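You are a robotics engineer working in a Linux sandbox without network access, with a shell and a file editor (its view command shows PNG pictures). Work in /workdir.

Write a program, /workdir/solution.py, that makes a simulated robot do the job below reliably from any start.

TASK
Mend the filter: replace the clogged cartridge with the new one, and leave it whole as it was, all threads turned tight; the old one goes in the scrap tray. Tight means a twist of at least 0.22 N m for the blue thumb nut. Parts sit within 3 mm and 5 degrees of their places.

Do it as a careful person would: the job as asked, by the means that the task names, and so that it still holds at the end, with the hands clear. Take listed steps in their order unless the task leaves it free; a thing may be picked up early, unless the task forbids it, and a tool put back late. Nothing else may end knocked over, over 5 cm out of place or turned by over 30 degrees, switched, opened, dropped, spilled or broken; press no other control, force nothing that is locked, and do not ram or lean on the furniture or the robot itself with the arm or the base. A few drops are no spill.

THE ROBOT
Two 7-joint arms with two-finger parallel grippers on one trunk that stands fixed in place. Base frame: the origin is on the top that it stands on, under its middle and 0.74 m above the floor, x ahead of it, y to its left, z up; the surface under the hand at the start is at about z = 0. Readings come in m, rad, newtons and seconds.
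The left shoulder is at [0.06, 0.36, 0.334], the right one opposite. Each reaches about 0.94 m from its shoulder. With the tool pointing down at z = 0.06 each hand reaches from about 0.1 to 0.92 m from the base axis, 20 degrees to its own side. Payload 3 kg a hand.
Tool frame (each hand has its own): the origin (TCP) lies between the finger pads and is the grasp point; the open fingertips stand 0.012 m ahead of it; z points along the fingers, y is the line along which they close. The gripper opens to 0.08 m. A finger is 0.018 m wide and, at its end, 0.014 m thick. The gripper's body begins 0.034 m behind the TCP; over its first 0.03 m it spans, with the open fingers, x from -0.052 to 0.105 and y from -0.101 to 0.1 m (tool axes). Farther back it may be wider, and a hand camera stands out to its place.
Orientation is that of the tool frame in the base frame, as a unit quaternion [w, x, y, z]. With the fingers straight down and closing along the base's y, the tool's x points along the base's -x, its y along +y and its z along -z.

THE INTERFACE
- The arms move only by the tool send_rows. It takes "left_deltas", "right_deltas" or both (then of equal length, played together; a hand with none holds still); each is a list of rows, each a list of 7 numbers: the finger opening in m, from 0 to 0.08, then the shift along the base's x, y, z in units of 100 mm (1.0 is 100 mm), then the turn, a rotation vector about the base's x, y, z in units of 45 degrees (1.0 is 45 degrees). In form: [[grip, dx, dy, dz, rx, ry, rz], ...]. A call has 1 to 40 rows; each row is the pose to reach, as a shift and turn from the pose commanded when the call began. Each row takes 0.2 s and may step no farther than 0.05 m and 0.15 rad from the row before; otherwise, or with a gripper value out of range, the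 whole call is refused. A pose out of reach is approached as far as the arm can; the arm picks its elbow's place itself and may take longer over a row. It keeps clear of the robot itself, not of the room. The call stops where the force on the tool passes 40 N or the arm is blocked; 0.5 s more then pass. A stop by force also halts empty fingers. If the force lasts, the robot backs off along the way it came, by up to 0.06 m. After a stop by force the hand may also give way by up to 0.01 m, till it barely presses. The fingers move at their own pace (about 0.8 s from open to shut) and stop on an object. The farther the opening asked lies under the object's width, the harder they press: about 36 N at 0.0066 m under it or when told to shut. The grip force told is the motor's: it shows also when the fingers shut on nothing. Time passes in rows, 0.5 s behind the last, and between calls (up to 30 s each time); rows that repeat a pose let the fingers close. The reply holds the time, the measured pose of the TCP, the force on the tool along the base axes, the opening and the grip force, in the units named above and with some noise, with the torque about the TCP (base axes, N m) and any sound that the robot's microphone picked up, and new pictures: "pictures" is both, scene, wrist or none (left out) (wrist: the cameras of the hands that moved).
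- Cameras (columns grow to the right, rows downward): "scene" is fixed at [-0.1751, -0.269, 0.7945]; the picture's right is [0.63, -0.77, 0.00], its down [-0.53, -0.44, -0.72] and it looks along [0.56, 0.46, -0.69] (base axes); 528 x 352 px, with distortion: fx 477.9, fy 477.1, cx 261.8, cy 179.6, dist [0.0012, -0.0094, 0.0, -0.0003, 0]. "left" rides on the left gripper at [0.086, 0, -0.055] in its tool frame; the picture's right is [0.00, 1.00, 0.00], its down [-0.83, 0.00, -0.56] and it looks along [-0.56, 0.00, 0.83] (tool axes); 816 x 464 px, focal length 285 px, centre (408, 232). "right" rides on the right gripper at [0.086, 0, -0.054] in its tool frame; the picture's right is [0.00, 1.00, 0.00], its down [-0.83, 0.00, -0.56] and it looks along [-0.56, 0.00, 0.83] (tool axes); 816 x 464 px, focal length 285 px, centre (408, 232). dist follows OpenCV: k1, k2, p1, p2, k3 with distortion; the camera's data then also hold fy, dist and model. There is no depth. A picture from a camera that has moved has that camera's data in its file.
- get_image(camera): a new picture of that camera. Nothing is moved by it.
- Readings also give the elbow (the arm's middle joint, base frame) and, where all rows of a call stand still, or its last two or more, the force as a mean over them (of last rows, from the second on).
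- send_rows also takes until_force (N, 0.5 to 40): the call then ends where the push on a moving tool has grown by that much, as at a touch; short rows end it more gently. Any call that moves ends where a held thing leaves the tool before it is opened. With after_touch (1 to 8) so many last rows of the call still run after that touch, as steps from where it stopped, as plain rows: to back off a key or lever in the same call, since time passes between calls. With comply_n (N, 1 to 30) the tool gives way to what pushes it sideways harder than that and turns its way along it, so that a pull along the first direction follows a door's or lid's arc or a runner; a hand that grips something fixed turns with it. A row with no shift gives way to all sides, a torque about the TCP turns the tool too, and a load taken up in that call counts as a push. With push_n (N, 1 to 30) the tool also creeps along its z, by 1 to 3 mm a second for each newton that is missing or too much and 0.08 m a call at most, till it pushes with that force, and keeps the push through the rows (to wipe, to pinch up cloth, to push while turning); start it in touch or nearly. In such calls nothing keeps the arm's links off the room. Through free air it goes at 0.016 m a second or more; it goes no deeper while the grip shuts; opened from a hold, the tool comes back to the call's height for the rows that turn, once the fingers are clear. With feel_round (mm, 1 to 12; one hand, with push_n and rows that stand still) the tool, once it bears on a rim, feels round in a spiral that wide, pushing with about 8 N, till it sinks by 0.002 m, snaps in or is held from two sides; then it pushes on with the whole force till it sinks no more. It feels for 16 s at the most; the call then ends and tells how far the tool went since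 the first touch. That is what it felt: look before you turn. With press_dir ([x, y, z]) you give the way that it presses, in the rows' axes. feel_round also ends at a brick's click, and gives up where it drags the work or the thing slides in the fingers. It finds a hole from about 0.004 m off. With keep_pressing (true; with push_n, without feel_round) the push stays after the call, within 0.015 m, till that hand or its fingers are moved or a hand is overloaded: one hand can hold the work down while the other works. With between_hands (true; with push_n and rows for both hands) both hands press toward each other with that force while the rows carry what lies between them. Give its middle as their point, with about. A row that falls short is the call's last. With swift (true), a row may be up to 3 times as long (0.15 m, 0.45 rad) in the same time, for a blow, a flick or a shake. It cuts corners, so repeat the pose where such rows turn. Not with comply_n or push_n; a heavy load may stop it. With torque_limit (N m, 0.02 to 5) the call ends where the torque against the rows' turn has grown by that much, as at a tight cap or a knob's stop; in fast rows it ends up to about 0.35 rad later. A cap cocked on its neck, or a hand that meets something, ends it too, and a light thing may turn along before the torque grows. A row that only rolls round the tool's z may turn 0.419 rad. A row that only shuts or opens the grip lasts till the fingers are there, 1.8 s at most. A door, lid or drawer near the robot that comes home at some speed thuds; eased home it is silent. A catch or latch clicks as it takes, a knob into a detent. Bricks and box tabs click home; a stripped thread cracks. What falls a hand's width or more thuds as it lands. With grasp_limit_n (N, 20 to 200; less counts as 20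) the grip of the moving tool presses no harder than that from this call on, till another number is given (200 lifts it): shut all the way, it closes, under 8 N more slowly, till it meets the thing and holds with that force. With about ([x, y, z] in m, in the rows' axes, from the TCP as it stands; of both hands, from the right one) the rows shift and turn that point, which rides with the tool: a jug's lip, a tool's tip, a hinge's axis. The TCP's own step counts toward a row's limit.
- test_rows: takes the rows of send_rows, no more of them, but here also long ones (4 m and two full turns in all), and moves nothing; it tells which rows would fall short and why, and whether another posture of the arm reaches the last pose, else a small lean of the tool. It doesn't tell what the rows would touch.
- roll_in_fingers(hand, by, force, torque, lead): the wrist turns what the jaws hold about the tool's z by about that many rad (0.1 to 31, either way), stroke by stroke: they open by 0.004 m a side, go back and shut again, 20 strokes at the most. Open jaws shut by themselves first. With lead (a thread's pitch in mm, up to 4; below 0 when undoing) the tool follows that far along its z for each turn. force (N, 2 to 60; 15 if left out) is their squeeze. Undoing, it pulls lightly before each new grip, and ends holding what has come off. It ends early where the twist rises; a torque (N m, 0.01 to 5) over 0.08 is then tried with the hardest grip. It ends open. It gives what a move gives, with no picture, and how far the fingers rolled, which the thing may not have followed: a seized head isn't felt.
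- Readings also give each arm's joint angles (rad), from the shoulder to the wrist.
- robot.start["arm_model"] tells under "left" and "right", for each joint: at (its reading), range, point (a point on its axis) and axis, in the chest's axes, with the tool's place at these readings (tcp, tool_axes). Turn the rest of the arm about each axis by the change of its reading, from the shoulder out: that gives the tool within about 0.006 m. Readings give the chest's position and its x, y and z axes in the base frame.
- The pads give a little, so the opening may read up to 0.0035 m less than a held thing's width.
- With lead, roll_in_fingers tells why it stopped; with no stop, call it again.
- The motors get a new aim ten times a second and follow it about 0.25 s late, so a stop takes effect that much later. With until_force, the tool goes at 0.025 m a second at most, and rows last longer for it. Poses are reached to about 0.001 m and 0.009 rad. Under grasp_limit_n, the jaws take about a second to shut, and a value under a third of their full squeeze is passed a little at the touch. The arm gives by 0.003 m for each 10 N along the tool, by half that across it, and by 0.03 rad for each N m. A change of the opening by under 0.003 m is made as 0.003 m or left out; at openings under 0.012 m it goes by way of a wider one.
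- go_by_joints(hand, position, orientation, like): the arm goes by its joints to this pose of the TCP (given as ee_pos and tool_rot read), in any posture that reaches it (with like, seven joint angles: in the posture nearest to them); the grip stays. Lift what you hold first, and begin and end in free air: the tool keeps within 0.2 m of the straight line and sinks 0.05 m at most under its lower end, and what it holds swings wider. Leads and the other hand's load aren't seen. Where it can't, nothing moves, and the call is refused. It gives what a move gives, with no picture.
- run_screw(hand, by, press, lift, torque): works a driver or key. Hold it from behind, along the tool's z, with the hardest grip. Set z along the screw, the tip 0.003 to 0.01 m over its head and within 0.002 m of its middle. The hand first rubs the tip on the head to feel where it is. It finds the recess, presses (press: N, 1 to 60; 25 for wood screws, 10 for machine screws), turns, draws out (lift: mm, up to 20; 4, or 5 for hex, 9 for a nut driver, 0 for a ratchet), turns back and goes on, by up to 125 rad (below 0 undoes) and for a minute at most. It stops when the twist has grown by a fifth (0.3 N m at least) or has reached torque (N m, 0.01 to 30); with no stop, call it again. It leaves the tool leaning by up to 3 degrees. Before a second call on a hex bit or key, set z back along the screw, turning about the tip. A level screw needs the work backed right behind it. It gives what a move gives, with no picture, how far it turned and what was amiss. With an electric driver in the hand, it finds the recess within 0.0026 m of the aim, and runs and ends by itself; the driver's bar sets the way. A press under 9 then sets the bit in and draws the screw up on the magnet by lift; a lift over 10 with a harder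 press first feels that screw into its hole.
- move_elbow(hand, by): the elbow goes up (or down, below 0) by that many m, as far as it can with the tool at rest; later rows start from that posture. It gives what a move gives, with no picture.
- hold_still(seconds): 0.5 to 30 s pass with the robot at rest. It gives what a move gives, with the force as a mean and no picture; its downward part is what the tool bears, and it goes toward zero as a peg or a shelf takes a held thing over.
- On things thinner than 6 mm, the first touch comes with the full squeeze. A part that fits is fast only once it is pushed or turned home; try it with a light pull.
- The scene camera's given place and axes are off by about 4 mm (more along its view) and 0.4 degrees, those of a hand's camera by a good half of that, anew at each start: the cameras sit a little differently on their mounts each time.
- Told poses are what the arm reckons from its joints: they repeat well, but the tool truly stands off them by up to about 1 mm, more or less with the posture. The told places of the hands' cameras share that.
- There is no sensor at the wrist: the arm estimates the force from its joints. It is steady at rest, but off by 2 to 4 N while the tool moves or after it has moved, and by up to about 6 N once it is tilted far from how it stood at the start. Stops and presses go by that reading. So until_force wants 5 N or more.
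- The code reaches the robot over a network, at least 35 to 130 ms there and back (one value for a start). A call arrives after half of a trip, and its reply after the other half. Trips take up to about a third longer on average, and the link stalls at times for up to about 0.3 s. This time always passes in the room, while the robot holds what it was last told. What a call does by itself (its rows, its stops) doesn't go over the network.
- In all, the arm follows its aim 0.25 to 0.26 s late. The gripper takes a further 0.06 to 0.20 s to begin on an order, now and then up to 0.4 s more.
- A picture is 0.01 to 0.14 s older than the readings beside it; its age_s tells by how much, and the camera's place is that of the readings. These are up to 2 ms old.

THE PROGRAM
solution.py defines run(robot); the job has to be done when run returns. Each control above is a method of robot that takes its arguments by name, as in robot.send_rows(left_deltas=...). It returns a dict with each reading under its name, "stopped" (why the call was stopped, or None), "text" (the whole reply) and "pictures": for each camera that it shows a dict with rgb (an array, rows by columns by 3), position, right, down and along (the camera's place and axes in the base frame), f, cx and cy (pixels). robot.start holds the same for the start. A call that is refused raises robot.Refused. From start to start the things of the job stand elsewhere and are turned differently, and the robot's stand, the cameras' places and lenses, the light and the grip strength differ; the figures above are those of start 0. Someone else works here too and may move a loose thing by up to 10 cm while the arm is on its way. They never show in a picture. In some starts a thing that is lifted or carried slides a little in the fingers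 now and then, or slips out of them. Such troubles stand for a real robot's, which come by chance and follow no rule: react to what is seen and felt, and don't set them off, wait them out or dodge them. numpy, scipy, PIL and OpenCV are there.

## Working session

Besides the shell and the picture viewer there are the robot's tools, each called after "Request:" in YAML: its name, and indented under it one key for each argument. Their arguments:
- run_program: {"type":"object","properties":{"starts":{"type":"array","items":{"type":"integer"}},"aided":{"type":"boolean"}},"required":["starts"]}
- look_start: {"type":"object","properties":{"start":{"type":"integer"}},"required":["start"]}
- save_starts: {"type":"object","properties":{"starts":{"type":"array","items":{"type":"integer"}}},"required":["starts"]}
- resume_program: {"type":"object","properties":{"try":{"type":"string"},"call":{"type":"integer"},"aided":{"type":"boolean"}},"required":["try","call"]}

Start 0 reads:
t: 0.0
left_ee_pos: [0.2903, 0.4241, 0.3437]
left_tool_rot: [0.001, -0.001, 1.0, 0.0]
left_contact_force: [0.1, 0.0, 0.0]
left_torque: [-0.02, 0.01, 0.0]
left_gripper_width: 0.0799
left_grasp_force: 0.1
left_joint angles: [0.126, -1.147, -0.325, 2.868, -0.298, 1.405, 0.04]
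left_elbow: [-0.191, 0.418, 0.5352]
right_ee_pos: [0.3359, 0.0089, 0.4182]
right_tool_rot: [0.0, 0.0, 1.0, 0.0]
right_contact_force: [0.2, -0.1, 0.1]
right_torque: [-0.01, 0.04, -0.02]
right_gripper_width: 0.0799
right_grasp_force: 0.0
right_joint angles: [0.714, -0.318, 0.19, 2.183, 0.061, 1.272, 0.876]
right_elbow: [0.0331, -0.3629, 0.6599]
chest position: [0.0002, -0.0001, 0.334]
chest axes: [[1.0, 0.0, 0.0], [0.0, 1.0, 0.0], [0.0, 0.0, 1.0]]
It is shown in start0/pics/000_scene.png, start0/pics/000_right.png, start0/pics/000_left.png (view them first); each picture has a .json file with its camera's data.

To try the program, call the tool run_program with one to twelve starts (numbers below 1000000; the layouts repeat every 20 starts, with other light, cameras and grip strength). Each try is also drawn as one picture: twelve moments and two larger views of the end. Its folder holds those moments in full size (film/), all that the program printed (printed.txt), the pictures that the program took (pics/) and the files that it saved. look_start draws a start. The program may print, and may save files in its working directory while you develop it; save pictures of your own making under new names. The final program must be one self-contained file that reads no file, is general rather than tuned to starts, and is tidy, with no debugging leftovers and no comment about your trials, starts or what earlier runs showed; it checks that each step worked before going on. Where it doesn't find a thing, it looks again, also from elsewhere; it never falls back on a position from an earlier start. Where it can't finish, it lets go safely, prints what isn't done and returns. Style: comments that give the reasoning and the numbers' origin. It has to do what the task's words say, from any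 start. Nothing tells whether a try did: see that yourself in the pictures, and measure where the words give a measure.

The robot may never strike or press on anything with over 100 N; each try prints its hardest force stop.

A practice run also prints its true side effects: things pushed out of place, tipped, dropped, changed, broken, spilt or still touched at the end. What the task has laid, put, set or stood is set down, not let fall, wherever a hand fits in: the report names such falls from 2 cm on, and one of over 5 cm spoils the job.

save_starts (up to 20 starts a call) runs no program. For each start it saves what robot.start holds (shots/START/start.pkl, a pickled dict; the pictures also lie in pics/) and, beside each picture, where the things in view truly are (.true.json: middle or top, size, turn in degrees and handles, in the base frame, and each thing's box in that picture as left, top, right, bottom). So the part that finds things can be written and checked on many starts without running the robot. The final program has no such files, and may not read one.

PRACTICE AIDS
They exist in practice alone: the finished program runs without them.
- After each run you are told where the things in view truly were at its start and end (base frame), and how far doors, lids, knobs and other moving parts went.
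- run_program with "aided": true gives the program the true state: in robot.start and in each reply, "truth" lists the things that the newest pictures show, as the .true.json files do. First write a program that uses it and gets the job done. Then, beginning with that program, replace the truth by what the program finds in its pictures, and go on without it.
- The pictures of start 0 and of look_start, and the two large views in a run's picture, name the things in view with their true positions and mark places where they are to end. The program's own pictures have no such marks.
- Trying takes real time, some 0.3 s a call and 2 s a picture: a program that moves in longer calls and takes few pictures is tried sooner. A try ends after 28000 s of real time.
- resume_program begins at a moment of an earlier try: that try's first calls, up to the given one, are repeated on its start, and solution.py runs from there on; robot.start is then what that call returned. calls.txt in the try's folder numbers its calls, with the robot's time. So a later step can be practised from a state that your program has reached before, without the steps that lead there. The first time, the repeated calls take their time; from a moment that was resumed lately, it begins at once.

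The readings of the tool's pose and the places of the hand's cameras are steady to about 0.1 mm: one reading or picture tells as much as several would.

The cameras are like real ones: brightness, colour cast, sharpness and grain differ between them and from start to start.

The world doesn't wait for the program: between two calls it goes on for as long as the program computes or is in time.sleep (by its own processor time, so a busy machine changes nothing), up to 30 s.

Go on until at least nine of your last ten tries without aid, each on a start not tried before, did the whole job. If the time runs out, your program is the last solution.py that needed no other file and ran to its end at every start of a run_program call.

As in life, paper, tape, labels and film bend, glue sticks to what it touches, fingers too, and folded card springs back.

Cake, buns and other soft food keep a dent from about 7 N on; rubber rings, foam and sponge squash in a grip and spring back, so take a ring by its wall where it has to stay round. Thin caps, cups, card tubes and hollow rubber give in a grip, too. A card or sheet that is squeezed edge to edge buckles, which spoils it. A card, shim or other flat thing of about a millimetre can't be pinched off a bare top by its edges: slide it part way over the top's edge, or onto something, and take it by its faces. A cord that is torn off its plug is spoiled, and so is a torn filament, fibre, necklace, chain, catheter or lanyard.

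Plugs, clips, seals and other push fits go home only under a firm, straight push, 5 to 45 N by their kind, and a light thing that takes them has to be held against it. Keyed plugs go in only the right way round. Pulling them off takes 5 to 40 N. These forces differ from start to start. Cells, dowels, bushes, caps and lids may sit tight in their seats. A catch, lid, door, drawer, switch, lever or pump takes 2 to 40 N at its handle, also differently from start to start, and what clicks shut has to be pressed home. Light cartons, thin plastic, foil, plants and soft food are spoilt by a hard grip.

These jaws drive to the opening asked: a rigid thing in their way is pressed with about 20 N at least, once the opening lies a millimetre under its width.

```bash
cd /workdir && ls -laR . | head -50 && cat start0/pics/*.json; nproc; free -g; python3 -V
```

```text
.:
total 16
drwxr-xr-x  4 agent agent 4096 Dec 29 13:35 .
drwxr-xr-x 22 root  root  4096 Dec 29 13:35 ..
drwxr-xr-x  2 agent agent 4096 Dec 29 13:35 pics
drwxr-xr-x  3 agent agent 4096 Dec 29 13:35 start0

./pics:
total 8
drwxr-xr-x 2 agent agent 4096 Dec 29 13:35 .
drwxr-xr-x 4 agent agent 4096 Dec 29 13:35 ..

./start0:
total 12
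drwxr-xr-x 3 agent agent 4096 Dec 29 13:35 .
drwxr-xr-x 4 agent agent 4096 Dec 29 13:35 ..
drwxr-xr-x 2 agent agent 4096 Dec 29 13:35 pics

./start0/pics:
total 1308
drwxr-xr-x 2 agent agent   4096 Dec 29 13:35 .
drwxr-xr-x 3 agent agent   4096 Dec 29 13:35 ..
-rw-r--r-- 1 agent agent    194 Jan  1  1970 000_left.json
-rw-r--r-- 1 agent agent 519944 Jan  1  1970 000_left.png
-rw-r--r-- 1 agent agent    192 Jan  1  1970 000_right.json
-rw-r--r-- 1 agent agent 531618 Jan  1  1970 000_right.png
-rw-r--r-- 1 agent agent    274 Jan  1  1970 000_scene.json
-rw-r--r-- 1 agent agent 262635 Jan  1  1970 000_scene.png
{"position": [0.2042, 0.4241, 0.3982], "right": [-0.0012, 1.0, 0.0004], "down": [0.8253, 0.0008, 0.5647], "along": [0.5648, 0.0011, -0.8253], "f": 284.9, "cx": 408.0, "cy": 232.0, "age_s": 0.09}{"position": [0.25, 0.0097, 0.4728], "right": [0.0004, 1.0, -0.0], "down": [0.8266, -0.0003, 0.5629], "along": [0.5629, -0.0002, -0.8266], "f": 284.9, "cx": 408.0, "cy": 232.0, "age_s": 0.113}{"position": [-0.1751, -0.269, 0.7945], "right": [0.6336, -0.7737, 0.0], "down": [-0.534, -0.4373, -0.7236], "along": [0.5598, 0.4585, -0.6902], "f": 477.9, "cx": 261.8, "cy": 179.6, "fy": 477.1, "dist": [0.0012, -0.0094, 0.0, -0.0003, 0], "model": "radial", "age_s": 0.106}2
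               total        used        free      shared  buff/cache   available
Mem:               3           0           3           0           0           3
Swap:              0           0           0
Python 3.13.15
```

View /workdir/start0/pics/000_scene.png

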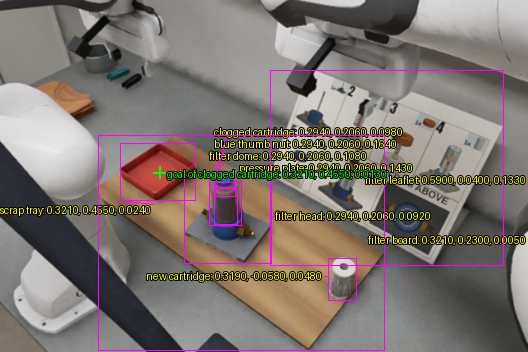

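View /workdir/start0/pics/000_right.png

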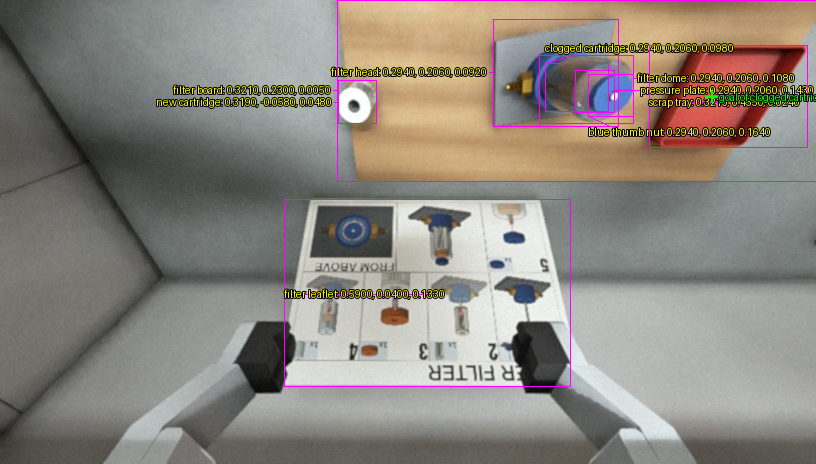

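View /workdir/start0/pics/000_left.png

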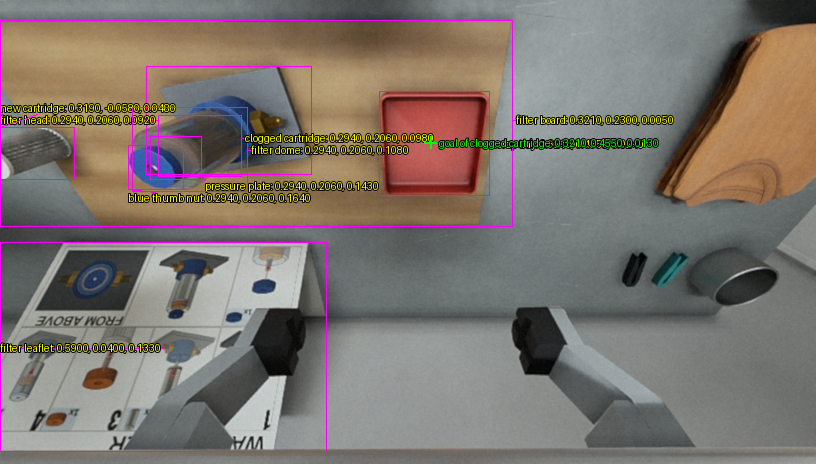

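Request:
save_starts:
  starts: [0,1,2,3,4,5,6,7,8,9,10,11,12,13,14,15,16,17,18,19]

```text
shots/0: start.pkl, pics/000_scene.true.json, pics/000_right.true.json, pics/000_left.true.json
shots/1: start.pkl, pics/000_scene.true.json, pics/000_right.true.json, pics/000_left.true.json
shots/2: start.pkl, pics/000_scene.true.json, pics/000_right.true.json, pics/000_left.true.json
shots/3: start.pkl, pics/000_scene.true.json, pics/000_right.true.json, pics/000_left.true.json
shots/4: start.pkl, pics/000_scene.true.json, pics/000_right.true.json, pics/000_left.true.json
shots/5: start.pkl, pics/000_scene.true.json, pics/000_right.true.json, pics/000_left.true.json
shots/6: start.pkl, pics/000_scene.true.json, pics/000_right.true.json, pics/000_left.true.json
shots/7: start.pkl, pics/000_scene.true.json, pics/000_right.true.json, pics/000_left.true.json
shots/8: start.pkl, pics/000_scene.true.json, pics/000_right.true.json, pics/000_left.true.json
shots/9: start.pkl, pics/000_scene.true.json, pics/000_right.true.json, pics/000_left.true.json
shots/10: start.pkl, pics/000_scene.true.json, pics/000_right.true.json, pics/000_left.true.json
shots/11: start.pkl, pics/000_scene.true.json, pics/000_right.true.json, pics/000_left.true.json
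shots/12: start.pkl, pics/000_scene.true.json, pics/000_right.true.json, pics/000_left.true.json
shots/13: start.pkl, pics/000_scene.true.json, pics/000_right.true.json, pics/000_left.true.json
shots/14: start.pkl, pics/000_scene.true.json, pics/000_right.true.json, pics/000_left.true.json
shots/15: start.pkl, pics/000_scene.true.json, pics/000_right.true.json, pics/000_left.true.json
shots/16: start.pkl, pics/000_scene.true.json, pics/000_right.true.json, pics/000_left.true.json
shots/17: start.pkl, pics/000_scene.true.json, pics/000_right.true.json, pics/000_left.true.json
shots/18: start.pkl, pics/000_scene.true.json, pics/000_right.true.json, pics/000_left.true.json
shots/19: start.pkl, pics/000_scene.true.json, pics/000_right.true.json, pics/000_left.true.json
```

```bash
cd /workdir && ls -R shots/0 && cat shots/0/pics/000_right.true.json && python3 -c "
import pickle
d=pickle.load(open('shots/0/start.pkl','rb'))
for k,v in d.items():
    if k!='pictures': print(k,':',v)
for k,v in d['pictures'].items(): print(k,{a:(b if a!='rgb' else b.shape) for a,b in v.items()})
"
```

```text
shots/0:
pics
start.pkl

shots/0/pics:
000_left.json
000_left.png
000_left.true.json
000_right.json
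000_right.png
000_right.true.json
000_scene.json
000_scene.png
000_scene.true.json
{"time_s": 0.0, "things": [{"name": "filter head", "centre": [0.294, 0.206, 0.092], "size": [0.15, 0.11, 0.165], "yaw": -81.0, "tilt": 0, "foot_top_z": [0.009, 0.174], "box": [493, 19, 618, 126]}, {"name": "new cartridge", "centre": [0.319, -0.058, 0.048], "size": [0.041, 0.041, 0.078], "yaw": 34.0, "tilt": 0, "foot_top_z": [0.009, 0.087], "box": [338, 80, 376, 123]}, {"name": "pressure plate", "centre": [0.294, 0.206, 0.143], "size": [0.038, 0.038, 0.012], "yaw": -81.0, "tilt": 0, "foot_top_z": [0.137, 0.149], "box": [575, 70, 614, 112]}, {"name": "filter dome", "centre": [0.294, 0.206, 0.108], "size": [0.058, 0.058, 0.097], "yaw": -81.0, "tilt": 0, "foot_top_z": [0.059, 0.156], "box": [539, 55, 633, 123]}, {"name": "blue thumb nut", "centre": [0.294, 0.206, 0.164], "size": [0.036, 0.036, 0.016], "yaw": -81.0, "tilt": 0, "foot_top_z": [0.156, 0.172], "box": [588, 74, 633, 116]}, {"name": "clogged cartridge", "centre": [0.294, 0.206, 0.098], "size": [0.041, 0.041, 0.078], "yaw": -81.0, "tilt": 0, "foot_top_z": [0.059, 0.137], "box": [545, 63, 608, 111]}, {"name": "scrap tray", "top": [0.321, 0.455, 0.013], "size": [0.116, 0.116], "yaw": 90.0}, {"name": "scrap tray", "centre": [0.321, 0.455, 0.024], "size": [0.13, 0.13, 0.03], "yaw": -90.0, "tilt": 0, "foot_top_z": [0.009, 0.039], "box": [649, 45, 807, 147]}, {"name": "filter board", "centre": [0.321, 0.23, 0.005], "size": [0.62, 0.27, 0.009], "yaw": -90.0, "tilt": 0, "foot_top_z": [0.0, 0.009], "box": [337, 0, 816, 181]}, {"name": "filter leaflet", "centre": [0.59, 0.04, 0.133], "size": [0.42, 0.193, 0.265], "yaw": -90.0, "tilt": 0, "foot_top_z": [0.0, 0.265], "box": [284, 199, 570, 386]}]}stopped : None
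text : t: 0.0
left_ee_pos: [0.2903, 0.4241, 0.3437]
left_tool_rot: [0.001, -0.001, 1.0, 0.0]
left_contact_force: [0.1, 0.0, 0.0]
left_torque: [-0.02, 0.01, 0.0]
left_gripper_width: 0.0799
left_grasp_force: 0.1
left_joint angles: [0.126, -1.147, -0.325, 2.868, -0.298, 1.405, 0.04]
left_elbow: [-0.191, 0.418, 0.5352]
right_ee_pos: [0.3359, 0.0089, 0.4182]
right_tool_rot: [0.0, 0.0, 1.0, 0.0]
right_contact_force: [0.2, -0.1, 0.1]
right_torque: [-0.01, 0.04, -0.02]
right_gripper_width: 0.0799
right_grasp_force: 0.0
right_joint angles: [0.714, -0.318, 0.19, 2.183, 0.061, 1.272, 0.876]
right_elbow: [0.0331, -0.3629, 0.6599]
chest position: [0.0002, -0.0001, 0.334]
chest axes: [[1.0, 0.0, 0.0], [0.0, 1.0, 0.0], [0.0, 0.0, 1.0]]
t : 0.0
left_ee_pos : [0.2903, 0.4241, 0.3437]
left_tool_rot : [0.001, -0.001, 1.0, 0.0]
left_contact_force : [0.1, 0.0, 0.0]
left_torque : [-0.02, 0.01, 0.0]
left_gripper_width : 0.0799
left_grasp_force : 0.1
left_joint angles : [0.126, -1.147, -0.325, 2.868, -0.298, 1.405, 0.04]
left_elbow : [-0.191, 0.418, 0.5352]
right_ee_pos : [0.3359, 0.0089, 0.4182]
right_tool_rot : [0.0, 0.0, 1.0, 0.0]
right_contact_force : [0.2, -0.1, 0.1]
right_torque : [-0.01, 0.04, -0.02]
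right_gripper_width : 0.0799
right_grasp_force : 0.0
right_joint angles : [0.714, -0.318, 0.19, 2.183, 0.061, 1.272, 0.876]
right_elbow : [0.0331, -0.3629, 0.6599]
chest position : [0.0002, -0.0001, 0.334]
chest axes : [[1.0, 0.0, 0.0], [0.0, 1.0, 0.0], [0.0, 0.0, 1.0]]
arm_model : {'left': {'at': [0.12531, -1.14686, -0.32428, 2.86793, -0.2988, 1.40551, 0.03944], 'range': [[-2.86234, 2.86234], [-1.72788, 1.72788], [-2.86234, 2.86234], [0.10472, 3.03687], [-2.86234, 2.86234], [-0.57596, 3.12414], [-3.64774, 2.07694]], 'point': [[0.06, 0.36, 0.0], [0.06, 0.36, 0.0], [-0.2258, 0.396, 0.13], [-0.1906, 0.418, 0.2013], [0.2018, 0.4275, 0.2167], [0.2018, 0.4275, 0.2167], [0.2899, 0.4241, 0.1099]], 'axis': [[0.0, 0.0, -1.0], [0.125, 0.9922, 0.0], [0.9043, -0.1139, -0.4114], [-0.0116, 0.9568, -0.2904], [-0.986, 0.0374, 0.1625], [0.0379, 0.9993, 0.0], [-0.002, 0.0001, 1.0]], 'slides': [False, False, False, False, False, False, False], 'tcp': [0.2901, 0.4241, 0.0099], 'tool_axes': [[-1.0, -0.0016, -0.002], [-0.0016, 1.0, -0.0001], [0.002, -0.0001, -1.0]]}, 'right': {'at': [0.71332, -0.31835, 0.19059, 2.18323, 0.06178, 1.27217, 0.87633], 'range': [[-2.86234, 2.86234], [-1.72788, 1.72788], [-2.86234, 2.86234], [0.10472, 3.03687], [-2.86234, 2.86234], [-0.57596, 3.12414], [-3.64774, 2.07694]], 'point': [[0.06, -0.36, 0.0], [0.06, -0.36, 0.0], [-0.0148, -0.4247, 0.3002], [0.0331, -0.3626, 0.3255], [0.2796, -0.0587, 0.2911], [0.2796, -0.0587, 0.2911], [0.3359, 0.0089, 0.1841]], 'axis': [[0.0, 0.0, 1.0], [-0.6544, 0.7562, 0.0], [-0.2367, -0.2048, 0.9497], [-0.7786, 0.6248, -0.0593], [0.6117, 0.7343, -0.2945], [-0.7684, 0.64, -0.0003], [0.0001, -0.0005, -1.0]], 'slides': [False, False, False, False, False, False, False], 'tcp': [0.3359, 0.0088, 0.0841], 'tool_axes': [[-1.0, 0.0, -0.0001],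 [0.0, 1.0, -0.0005], [0.0001, -0.0005, -1.0]]}}
scene {'position': array([-0.1751, -0.269 ,  0.7945]), 'right': array([ 0.6336, -0.7737,  0.    ]), 'down': array([-0.534 , -0.4373, -0.7236]), 'along': array([ 0.5598,  0.4585, -0.6902]), 'f': 477.9, 'cx': 261.8, 'cy': 179.6, 'fy': 477.1, 'dist': array([ 0.0012, -0.0094,  0.    , -0.0003,  0.    ]), 'model': 'radial', 'age_s': 0.106, 'rgb': (352, 528, 3)}
right {'position': array([0.25  , 0.0097, 0.4728]), 'right': array([ 4.e-04,  1.e+00, -0.e+00]), 'down': array([ 8.266e-01, -3.000e-04,  5.629e-01]), 'along': array([ 5.629e-01, -2.000e-04, -8.266e-01]), 'f': 284.9, 'cx': 408.0, 'cy': 232.0, 'age_s': 0.113, 'rgb': (464, 816, 3)}
left {'position': array([0.2042, 0.4241, 0.3982]), 'right': array([-1.2e-03,  1.0e+00,  4.0e-04]), 'down': array([8.253e-01, 8.000e-04, 5.647e-01]), 'along': array([ 0.5648,  0.0011, -0.8253]), 'f': 284.9, 'cx': 408.0, 'cy': 232.0, 'age_s': 0.09, 'rgb': (464, 816, 3)}
```

```bash
cd /workdir && python3 -c "
import json,glob,pickle
for s in range(20):
    T={}
    for c in ['scene','left','right']:
        j=json.load(open(f'shots/{s}/pics/000_{c}.true.json'))
        if s==0 and c=='scene': print(type(j))
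        L=j if isinstance(j,list) else j.get('things',j)
        for t in L: T[t['name']]=t
    d=pickle.load(open(f'shots/{s}/start.pkl','rb'))
    print(s,d['left_ee_pos'],d['right_ee_pos'],d['pictures']['scene']['position'])
    for n,t in T.items(): print('   ',n,{k:v for k,v in t.items() if k not in('name','box')})
" | head -80
```

```text
<class 'dict'>
0 [0.2903, 0.4241, 0.3437] [0.3359, 0.0089, 0.4182] [-0.1751 -0.269   0.7945]
    filter head {'centre': [0.294, 0.206, 0.092], 'size': [0.15, 0.11, 0.165], 'yaw': -81.0, 'tilt': 0, 'foot_top_z': [0.009, 0.174]}
    new cartridge {'centre': [0.319, -0.058, 0.048], 'size': [0.041, 0.041, 0.078], 'yaw': 34.0, 'tilt': 0, 'foot_top_z': [0.009, 0.087]}
    pressure plate {'centre': [0.294, 0.206, 0.143], 'size': [0.038, 0.038, 0.012], 'yaw': -81.0, 'tilt': 0, 'foot_top_z': [0.137, 0.149]}
    filter dome {'centre': [0.294, 0.206, 0.108], 'size': [0.058, 0.058, 0.097], 'yaw': -81.0, 'tilt': 0, 'foot_top_z': [0.059, 0.156]}
    blue thumb nut {'centre': [0.294, 0.206, 0.164], 'size': [0.036, 0.036, 0.016], 'yaw': -81.0, 'tilt': 0, 'foot_top_z': [0.156, 0.172]}
    clogged cartridge {'centre': [0.294, 0.206, 0.098], 'size': [0.041, 0.041, 0.078], 'yaw': -81.0, 'tilt': 0, 'foot_top_z': [0.059, 0.137]}
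    scrap tray {'centre': [0.321, 0.455, 0.024], 'size': [0.13, 0.13, 0.03], 'yaw': -90.0, 'tilt': 0, 'foot_top_z': [0.009, 0.039]}
    filter board {'centre': [0.321, 0.23, 0.005], 'size': [0.62, 0.27, 0.009], 'yaw': -90.0, 'tilt': 0, 'foot_top_z': [0.0, 0.009]}
    filter leaflet {'centre': [0.59, 0.04, 0.133], 'size': [0.42, 0.193, 0.265], 'yaw': -90.0, 'tilt': 0, 'foot_top_z': [0.0, 0.265]}
1 [0.4069, 0.2641, 0.4015] [0.3906, -0.1266, 0.4147] [-1.0314  2.2966  0.8461]
    filter head {'centre': [0.399, 0.076, 0.092], 'size': [0.15, 0.11, 0.165], 'yaw': -120.0, 'tilt': 0, 'foot_top_z': [0.009, 0.174]}
    new cartridge {'centre': [0.354, -0.197, 0.048], 'size': [0.041, 0.041, 0.078], 'yaw': -169.0, 'tilt': 0, 'foot_top_z': [0.009, 0.087]}
    pressure plate {'centre': [0.399, 0.076, 0.143], 'size': [0.038, 0.038, 0.012], 'yaw': -120.0, 'tilt': 0, 'foot_top_z': [0.137, 0.149]}
    filter dome {'centre': [0.399, 0.076, 0.108], 'size': [0.058, 0.058, 0.097], 'yaw': -120.0, 'tilt': 0, 'foot_top_z': [0.059, 0.156]}
    blue thumb nut {'centre': [0.399, 0.076, 0.164], 'size': [0.036, 0.036, 0.016], 'yaw': -120.0, 'tilt': 0, 'foot_top_z': [0.156, 0.172]}
    clogged cartridge {'centre': [0.399, 0.076, 0.098], 'size': [0.041, 0.041, 0.078], 'yaw': -120.0, 'tilt': 0, 'foot_top_z': [0.059, 0.137]}
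    scrap tray {'centre': [0.357, 0.28, 0.024], 'size': [0.13, 0.13, 0.03], 'yaw': -88.0, 'tilt': 0, 'foot_top_z': [0.009, 0.039]}
    filter leaflet {'centre': [0.64, -0.159, 0.133], 'size': [0.42, 0.193, 0.265], 'yaw': -88.0, 'tilt': 0, 'foot_top_z': [0.0, 0.265]}
    filter board {'centre': [0.366, 0.055, 0.005], 'size': [0.62, 0.27, 0.009], 'yaw': -88.0, 'tilt': 0, 'foot_top_z': [0.0, 0.009]}
2 [0.3984, 0.0993, 0.4276] [0.361, -0.1957, 0.4321] [-0.0748  0.3093  0.956 ]
    filter head {'centre': [0.333, -0.076, 0.092], 'size': [0.15, 0.11, 0.165], 'yaw': -103.0, 'tilt': 0, 'foot_top_z': [0.009, 0.174]}
    new cartridge {'centre': [0.354, -0.244, 0.048], 'size': [0.041, 0.041, 0.078], 'yaw': -145.0, 'tilt': 0, 'foot_top_z': [0.009, 0.087]}
    pressure plate {'centre': [0.333, -0.076, 0.143], 'size': [0.038, 0.038, 0.012], 'yaw': -103.0, 'tilt': 0, 'foot_top_z': [0.137, 0.149]}
    filter dome {'centre': [0.333, -0.076, 0.108], 'size': [0.058, 0.058, 0.097], 'yaw': -103.0, 'tilt': 0, 'foot_top_z': [0.059, 0.156]}
    blue thumb nut {'centre': [0.333, -0.076, 0.164], 'size': [0.036, 0.036, 0.016], 'yaw': -103.0, 'tilt': 0, 'foot_top_z': [0.156, 0.172]}
    clogged cartridge {'centre': [0.333, -0.076, 0.098], 'size': [0.041, 0.041, 0.078], 'yaw': -103.0, 'tilt': 0, 'foot_top_z': [0.059, 0.137]}
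    scrap tray {'centre': [0.356, 0.22, 0.024], 'size': [0.13, 0.13, 0.03], 'yaw': -87.0, 'tilt': 0, 'foot_top_z': [0.009, 0.039]}
    filter board {'centre': [0.367, -0.004, 0.005], 'size': [0.62, 0.27, 0.009], 'yaw': -87.0, 'tilt': 0, 'foot_top_z': [0.0, 0.009]}
3 [0.3957, 0.396, 0.3952] [0.4853, -0.0047, 0.3434] [0.0223 0.6556 0.8235]
    filter head {'centre': [0.406, 0.194, 0.092], 'size': [0.15, 0.11, 0.165], 'yaw': -79.0, 'tilt': 0, 'foot_top_z': [0.009, 0.174]}
    new cartridge {'centre': [0.413, -0.06, 0.048], 'size': [0.041, 0.041, 0.078], 'yaw': -137.0, 'tilt': 0, 'foot_top_z': [0.009, 0.087]}
    pressure plate {'centre': [0.406, 0.194, 0.143], 'size': [0.038, 0.038, 0.012], 'yaw': -79.0, 'tilt': 0, 'foot_top_z': [0.137, 0.149]}
    filter dome {'centre': [0.406, 0.194, 0.108], 'size': [0.058, 0.058, 0.097], 'yaw': -79.0, 'tilt': 0, 'foot_top_z': [0.059, 0.156]}
    blue thumb nut {'centre': [0.406, 0.194, 0.164], 'size': [0.036, 0.036, 0.016], 'yaw': -79.0, 'tilt': 0, 'foot_top_z': [0.156, 0.172]}
    clogged cartridge {'centre': [0.406, 0.194, 0.098], 'size': [0.041, 0.041, 0.078], 'yaw': -79.0, 'tilt': 0, 'foot_top_z': [0.059, 0.137]}
    scrap tray {'centre': [0.368, 0.396, 0.024], 'size': [0.13, 0.13, 0.03], 'yaw': -93.0, 'tilt': 0, 'foot_top_z': [0.009, 0.039]}
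    filter leaflet {'centre': [0.634, -0.134, 0.133], 'size': [0.42, 0.193, 0.265], 'yaw': -94.0, 'tilt': 0, 'foot_top_z': [0.0, 0.265]}
    filter board {'centre': [0.358, 0.172, 0.005], 'size': [0.62, 0.27, 0.009], 'yaw': -93.0, 'tilt': 0, 'foot_top_z': [0.0, 0.009]}
4 [0.5578, 0.4164, 0.3419] [0.405, -0.0682, 0.3747] [-0.097  -0.0015  0.8914]
    filter head {'centre': [0.306, 0.066, 0.092], 'size': [0.15, 0.11, 0.165], 'yaw': -76.0, 'tilt': 0, 'foot_top_z': [0.009, 0.174]}
    new cartridge {'centre': [0.355, -0.173, 0.048], 'size': [0.041, 0.041, 0.078], 'yaw': 36.0, 'tilt': 0, 'foot_top_z': [0.009, 0.087]}
    pressure plate {'centre': [0.306, 0.066, 0.143], 'size': [0.038, 0.038, 0.012], 'yaw': -76.0, 'tilt': 0, 'foot_top_z': [0.137, 0.149]}
    filter dome {'centre': [0.306, 0.066, 0.108], 'size': [0.058, 0.058, 0.097], 'yaw': -76.0, 'tilt': 0, 'foot_top_z': [0.059, 0.156]}
    blue thumb nut {'centre': [0.306, 0.066, 0.164], 'size': [0.036, 0.036, 0.016], 'yaw': -76.0, 'tilt': 0, 'foot_top_z': [0.156, 0.172]}
    clogged cartridge {'centre': [0.306, 0.066, 0.098], 'size': [0.041, 0.041, 0.078], 'yaw': -76.0, 'tilt': 0, 'foot_top_z': [0.059, 0.137]}
    scrap tray {'centre': [0.357, 0.271, 0.024], 'size': [0.13, 0.13, 0.03], 'yaw': -90.0, 'tilt': 0, 'foot_top_z': [0.009, 0.039]}
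    filter board {'centre': [0.356, 0.046, 0.005], 'size': [0.62, 0.27, 0.009], 'yaw': -90.0, 'tilt': 0, 'foot_top_z': [0.0, 0.009]}
    filter leaflet {'centre': [0.63, -0.227, 0.133], 'size': [0.42, 0.193, 0.265], 'yaw': -87.0, 'tilt': 0, 'foot_top_z': [0.0, 0.265]}
    black peg {'centre': [0.607, 0.69, 0.008], 'size': [0.022, 0.074, 0.016], 'yaw': -82.0, 'tilt': 0, 'foot_top_z': [0.0, 0.016]}
5 [0.3602, 0.1969, 0.4117] [0.3657, -0.1869, 0.4358] [-0.0586 -0.6222  0.8053]
    filter head {'centre': [0.373, 0.018, 0.092], 'size': [0.15, 0.11, 0.165], 'yaw': -142.0, 'tilt': 0, 'foot_top_z': [0.009, 0.174]}
    new cartridge {'centre': [0.436, -0.273, 0.048], 'size': [0.041, 0.041, 0.078], 'yaw': 25.0, 'tilt': 0, 'foot_top_z': [0.009, 0.087]}
    pressure plate {'centre': [0.373, 0.018, 0.143], 'size': [0.038, 0.038, 0.012], 'yaw': -142.0, 'tilt': 0, 'foot_top_z': [0.137, 0.149]}
    filter dome {'centre': [0.373, 0.018, 0.108], 'size': [0.058, 0.058, 0.097], 'yaw': -142.0, 'tilt': 0, 'foot_top_z': [0.059, 0.156]}
    blue thumb nut {'centre': [0.373, 0.018, 0.164], 'size': [0.036, 0.036, 0.016], 'yaw': -142.0, 'tilt': 0, 'foot_top_z': [0.156, 0.172]}
    clogged cartridge {'centre': [0.373, 0.018, 0.098], 'size': [0.041, 0.041, 0.078], 'yaw': -142.0, 'tilt': 0, 'foot_top_z': [0.059, 0.137]}
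    scrap tray {'centre': [0.371, 0.201, 0.024], 'size': [0.13, 0.13, 0.03], 'yaw': -91.0, 'tilt': 0, 'foot_top_z': [0.009, 0.039]}
    filter leaflet {'centre': [0.634, -0.275, 0.133], 'size': [0.42, 0.193, 0.265], 'yaw': -92.0, 'tilt': 0, 'foot_top_z': [0.0, 0.265]}
6 [0.4608, 0.1511, 0.3721] [0.6285, -0.2233, 0.347] [0.0839 0.0842 0.999 ]
    filter head {'centre': [0.392, 0.002, 0.092], 'size': [0.15, 0.11, 0.165], 'yaw': -84.0, 'tilt': 0, 'foot_top_z': [0.009, 0.174]}
    new cartridge {'centre': [0.403, -0.266, 0.048], 'size': [0.041, 0.041, 0.078], 'yaw': -70.0, 'tilt': 0, 'foot_top_z': [0.009, 0.087]}
    pressure plate {'centre': [0.392, 0.002, 0.143], 'size': [0.038, 0.038, 0.012], 'yaw': -84.0, 'tilt': 0, 'foot_top_z': [0.137, 0.149]}
    filter dome {'centre': [0.392, 0.002, 0.108], 'size': [0.058, 0.058, 0.097], 'yaw': -84.0, 'tilt': 0, 'foot_top_z': [0.059, 0.156]}
    blue thumb nut {'centre': [0.392, 0.002, 0.164], 'size': [0.036, 0.036, 0.016], 'yaw': -84.0, 'tilt': 0, 'foot_top_z': [0.156, 0.172]}
    clogged cartridge {'centre': [0.392, 0.002, 0.098], 'size': [0.041, 0.041, 0.078], 'yaw': -84.0, 'tilt': 0, 'foot_top_z': [0.059, 0.137]}
    scrap tray {'centre': [0.35, 0.213, 0.024], 'size': [0.13, 0.13, 0.03], 'yaw': -88.0, 'tilt': 0, 'foot_top_z': [0.009, 0.039]}
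    filter leaflet {'centre': [0.624, -0.252, 0.133], 'size': [0.42, 0.193, 0.265], 'yaw': -90.0, 'tilt': 0, 'foot_top_z': [0.0, 0.265]}
    filter board {'centre': [0.359, -0.012, 0.005], 'size': [0.62, 0.27, 0.009], 'yaw': -88.0, 'tilt': 0, 'foot_top_z': [0.0, 0.009]}
7 [0.3717, 0.1733, 0.4131] [0.626, -0.279, 0.3371] [ 0.16   -0.6743  0.7484]
    filter head {'centre': [0.344, 0.009, 0.092], 'size': [0.15, 0.11, 0.165], 'yaw': -41.0, 'tilt': 0, 'foot_top_z': [0.009, 0.174]}
    new cartridge {'centre': [0.347, -0.294, 0.048], 'size': [0.041, 0.041, 0.078], 'yaw': 115.0, 'tilt': 0, 'foot_top_z': [0.009, 0.087]}
    pressure plate {'centre': [0.344, 0.009, 0.143], 'size': [0.038, 0.038, 0.012], 'yaw': -41.0, 'tilt': 0, 'foot_top_z': [0.137, 0.149]}
    filter dome {'centre': [0.344, 0.009, 0.108], 'size': [0.058, 0.058, 0.097], 'yaw': -41.0, 'tilt': 0, 'foot_top_z': [0.059, 0.156]}
    blue thumb nut {'centre': [0.344, 0.009, 0.164], 'size': [0.036, 0.036, 0.016], 'yaw': -41.0, 'tilt': 0, 'foot_top_z': [0.156, 0.172]}
    clogged cartridge {'centre': [0.344, 0.009, 0.098], 'size': [0.041, 0.041, 0.078], 'yaw': -41.0, 'tilt': 0, 'foot_top_z': [0.059, 0.137]}
    scrap tray {'centre': [0.371, 0.205, 0.024], 'size': [0.13, 0.13, 0.03], 'yaw': -90.0, 'tilt': 0, 'foot_top_z': [0.009, 0.039]}
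    filter leaflet {'centre': [0.645, -0.205, 0.133], 'size': [0.42, 0.193, 0.265], 'yaw': -89.0, 'tilt': 0, 'foot_top_z': [0.0, 0.265]}
8 [0.4273, 0.2303, 0.3761] [0.3827, -0.1499, 0.3943] [0.0205 0.6741 0.6866]Traceback (most recent call last):
  File "<string>", line 12, in <module>
    for n,t in T.items(): print('   ',n,{k:v for k,v in t.items() if k not in('name','box')})
                          ~~~~~^^^^^^^^^^^^^^^^^^^^^^^^^^^^^^^^^^^^^^^^^^^^^^^^^^^^^^^^^^^^^^
BrokenPipeError: [Errno 32] Broken pipe
```

```bash
cd /workdir && mkdir -p dev && cat > dev/common.py <<'E'
import json,pickle,numpy as np
def truth(s):
    T={}
    for c in ['scene','left','right']:
        j=json.load(open(f'/workdir/shots/{s}/pics/000_{c}.true.json'))
        for t in j['things']:
            if 'centre' in t: T[t['name']]=t
    return T
def start(s): return pickle.load(open(f'/workdir/shots/{s}/start.pkl','rb'))
E
python3 -c "
import sys; sys.path.insert(0,'dev')
from common import *
for s in range(20):
    T=truth(s); d=start(s)
    f=lambda n:(T[n]['centre'][:2],T[n]['yaw']) if n in T else None
    print(s,'head',f('filter head'),'new',f('new cartridge'),'tray',f('scrap tray'),'board',f('filter board'),'leaf',f('filter leaflet'))
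    print('      L',d['left_ee_pos'],d['left_tool_rot'],'R',d['right_ee_pos'],d['right_tool_rot'],[ (n,T[n]['size'],T[n]['foot_top_z']) for n in T if n not in truth(0) or T[n]['size']!=truth(0)[n]['size'] or T[n]['foot_top_z']!=truth(0)[n]['foot_top_z']])
from PIL import Image
for c in ['scene','left','right']:
    ims=[Image.fromarray(start(s)['pictures'][c]['rgb']) for s in range(20)]
    w,h=ims[0].size
    if c!='scene': w,h=w*2//3,h*2//3
    M=Image.new('RGB',(w*4,h*5))
    for i,im in enumerate(ims): M.paste(im.resize((w,h)),((i%4)*w,(i//4)*h))
    M.save(f'dev/m_{c}.png')
"
```

```text
0 head ([0.294, 0.206], -81.0) new ([0.319, -0.058], 34.0) tray ([0.321, 0.455], -90.0) board ([0.321, 0.23], -90.0) leaf ([0.59, 0.04], -90.0)
      L [0.2903, 0.4241, 0.3437] [0.001, -0.001, 1.0, 0.0] R [0.3359, 0.0089, 0.4182] [0.0, 0.0, 1.0, 0.0] []
1 head ([0.399, 0.076], -120.0) new ([0.354, -0.197], -169.0) tray ([0.357, 0.28], -88.0) board ([0.366, 0.055], -88.0) leaf ([0.64, -0.159], -88.0)
      L [0.4069, 0.2641, 0.4015] [0.001, 0.0, 1.0, 0.0] R [0.3906, -0.1266, 0.4147] [-0.001, 0.0, 1.0, 0.0] []
2 head ([0.333, -0.076], -103.0) new ([0.354, -0.244], -145.0) tray ([0.356, 0.22], -87.0) board ([0.367, -0.004], -87.0) leaf None
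      L [0.3984, 0.0993, 0.4276] [0.0, 0.0, 1.0, 0.0] R [0.361, -0.1957, 0.4321] [0.0, 0.0, 1.0, 0.0] []
3 head ([0.406, 0.194], -79.0) new ([0.413, -0.06], -137.0) tray ([0.368, 0.396], -93.0) board ([0.358, 0.172], -93.0) leaf ([0.634, -0.134], -94.0)
      L [0.3957, 0.396, 0.3952] [0.0, 0.0, 1.0, 0.0] R [0.4853, -0.0047, 0.3434] [0.0, 0.0, 1.0, 0.0] []
4 head ([0.306, 0.066], -76.0) new ([0.355, -0.173], 36.0) tray ([0.357, 0.271], -90.0) board ([0.356, 0.046], -90.0) leaf ([0.63, -0.227], -87.0)
      L [0.5578, 0.4164, 0.3419] [0.0, 0.0, 1.0, 0.0] R [0.405, -0.0682, 0.3747] [0.001, 0.0, 1.0, 0.001] [('black peg', [0.022, 0.074, 0.016], [0.0, 0.016])]
5 head ([0.373, 0.018], -142.0) new ([0.436, -0.273], 25.0) tray ([0.371, 0.201], -91.0) board None leaf ([0.634, -0.275], -92.0)
      L [0.3602, 0.1969, 0.4117] [0.001, 0.001, 1.0, 0.0] R [0.3657, -0.1869, 0.4358] [0.0, 0.0, 1.0, 0.0] []
6 head ([0.392, 0.002], -84.0) new ([0.403, -0.266], -70.0) tray ([0.35, 0.213], -88.0) board ([0.359, -0.012], -88.0) leaf ([0.624, -0.252], -90.0)
      L [0.4608, 0.1511, 0.3721] [0.0, -0.001, 1.0, 0.0] R [0.6285, -0.2233, 0.347] [0.0, 0.0, 1.0, 0.0] []
7 head ([0.344, 0.009], -41.0) new ([0.347, -0.294], 115.0) tray ([0.371, 0.205], -90.0) board None leaf ([0.645, -0.205], -89.0)
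      L [0.3717, 0.1733, 0.4131] [0.0, 0.0, 1.0, 0.0] R [0.626, -0.279, 0.3371] [0.0, 0.0, 1.0, 0.0] []
8 head ([0.374, 0.021], -96.0) new ([0.36, -0.195], 18.0) tray ([0.353, 0.275], -87.0) board ([0.366, 0.051], -87.0) leaf ([0.636, -0.18], -90.0)
      L [0.4273, 0.2303, 0.3761] [-0.001, -0.001, 1.0, 0.0] R [0.3827, -0.1499, 0.3943] [0.001, 0.0, 1.0, 0.0] []
9 head ([0.32, 0.072], -78.0) new ([0.39, -0.228], -117.0) tray ([0.362, 0.285], -87.0) board ([0.373, 0.06], -87.0) leaf ([0.636, -0.18], -90.0)
      L [0.525, 0.4125, 0.37] [-0.001, 0.001, 1.0, 0.0] R [0.5684, -0.0933, 0.3584] [0.001, 0.0, 1.0, 0.0] []
10 head ([0.326, 0.05], -92.0) new ([0.341, -0.168], 109.0) tray ([0.373, 0.266], -90.0) board ([0.374, 0.041], -90.0) leaf ([0.633, -0.173], -92.0)
      L [0.5595, 0.3041, 0.3385] [0.0, -0.001, 1.0, 0.0] R [0.5599, -0.1708, 0.3387] [0.0, -0.001, 1.0, 0.0] []
11 head ([0.31, 0.011], -91.0) new ([0.41, -0.292], 112.0) tray ([0.371, 0.205], -90.0) board ([0.371, -0.02], -90.0) leaf ([0.628, -0.289], -93.0)
      L [0.3629, 0.1917, 0.4018] [-0.001, 0.0, 1.0, 0.001] R [0.3663, -0.1848, 0.418] [0.0, 0.0, 1.0, 0.0] []
12 head ([0.38, -0.084], -85.0) new ([0.44, -0.275], 111.0) tray ([0.359, 0.188], -87.0) board None leaf ([0.638, -0.297], -89.0)
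      L [0.3965, 0.1092, 0.4343] [0.0, -0.001, 1.0, 0.0] R [0.4262, -0.337, 0.3624] [0.0, 0.0, 1.0, 0.0] []
13 head ([0.334, -0.111], -103.0) new ([0.472, -0.257], 12.0) tray ([0.351, 0.177], -86.0) board ([0.367, -0.048], -86.0) leaf ([0.64, -0.267], -91.0)
      L [0.558, 0.0413, 0.3613] [0.0, 0.001, 1.0, 0.0] R [0.3898, -0.2879, 0.3907] [0.0, -0.002, 1.0, -0.001] []
14 head ([0.353, -0.024], -108.0) new ([0.398, -0.231], -171.0) tray ([0.374, 0.219], -88.0) board None leaf ([0.648, -0.279], -90.0)
      L [0.3792, 0.1571, 0.4364] [0.001, 0.0, 1.0, 0.0] R [0.6107, -0.3124, 0.3413] [0.0, 0.0, 1.0, 0.0] []
15 head ([0.35, -0.059], -134.0) new ([0.427, -0.24], 39.0) tray ([0.359, 0.222], -91.0) board None leaf ([0.64, -0.196], -88.0)
      L [0.5948, 0.1977, 0.3427] [0.0, 0.0, 1.0, 0.0] R [0.4677, -0.2762, 0.3553] [0.0, 0.0, 1.0, 0.0] []
16 head ([0.355, 0.144], -118.0) new ([0.287, -0.03], 51.0) tray ([0.321, 0.405], -90.0) board ([0.321, 0.18], -90.0) leaf ([0.577, -0.081], -91.0)
      L [0.4312, 0.5415, 0.3445] [0.0, 0.0, 1.0, 0.0] R [0.3345, 0.034, 0.3796] [0.0, 0.0, 1.0, 0.0] [('black peg', [0.022, 0.074, 0.016], [0.0, 0.016])]
17 head ([0.403, 0.072], -82.0) new ([0.345, -0.221], -74.0) tray ([0.348, 0.3], -89.0) board ([0.352, 0.075], -89.0) leaf ([0.614, -0.176], -91.0)
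      L [0.4118, 0.2564, 0.3952] [0.0, 0.0, 1.0, 0.0] R [0.3951, -0.1106, 0.395] [-0.001, -0.001, 1.0, -0.001] []
18 head ([0.361, 0.082], -113.0) new ([0.342, -0.232], 165.0) tray ([0.368, 0.282], -92.0) board ([0.359, 0.058], -92.0) leaf ([0.635, -0.176], -94.0)
      L [0.488, 0.2838, 0.3418] [0.0, 0.0, 1.0, -0.001] R [0.5804, -0.0955, 0.353] [0.0, 0.0, 1.0, 0.0] []
19 head ([0.332, 0.005], -109.0) new ([0.444, -0.199], 137.0) tray ([0.361, 0.28], -89.0) board ([0.364, 0.055], -89.0) leaf ([0.644, -0.184], -91.0)
      L [0.5045, 0.2001, 0.3377] [0.0, 0.0, 1.0, 0.0] R [0.3869, -0.136, 0.3969] [0.0, -0.001, 1.0, 0.0] []
```

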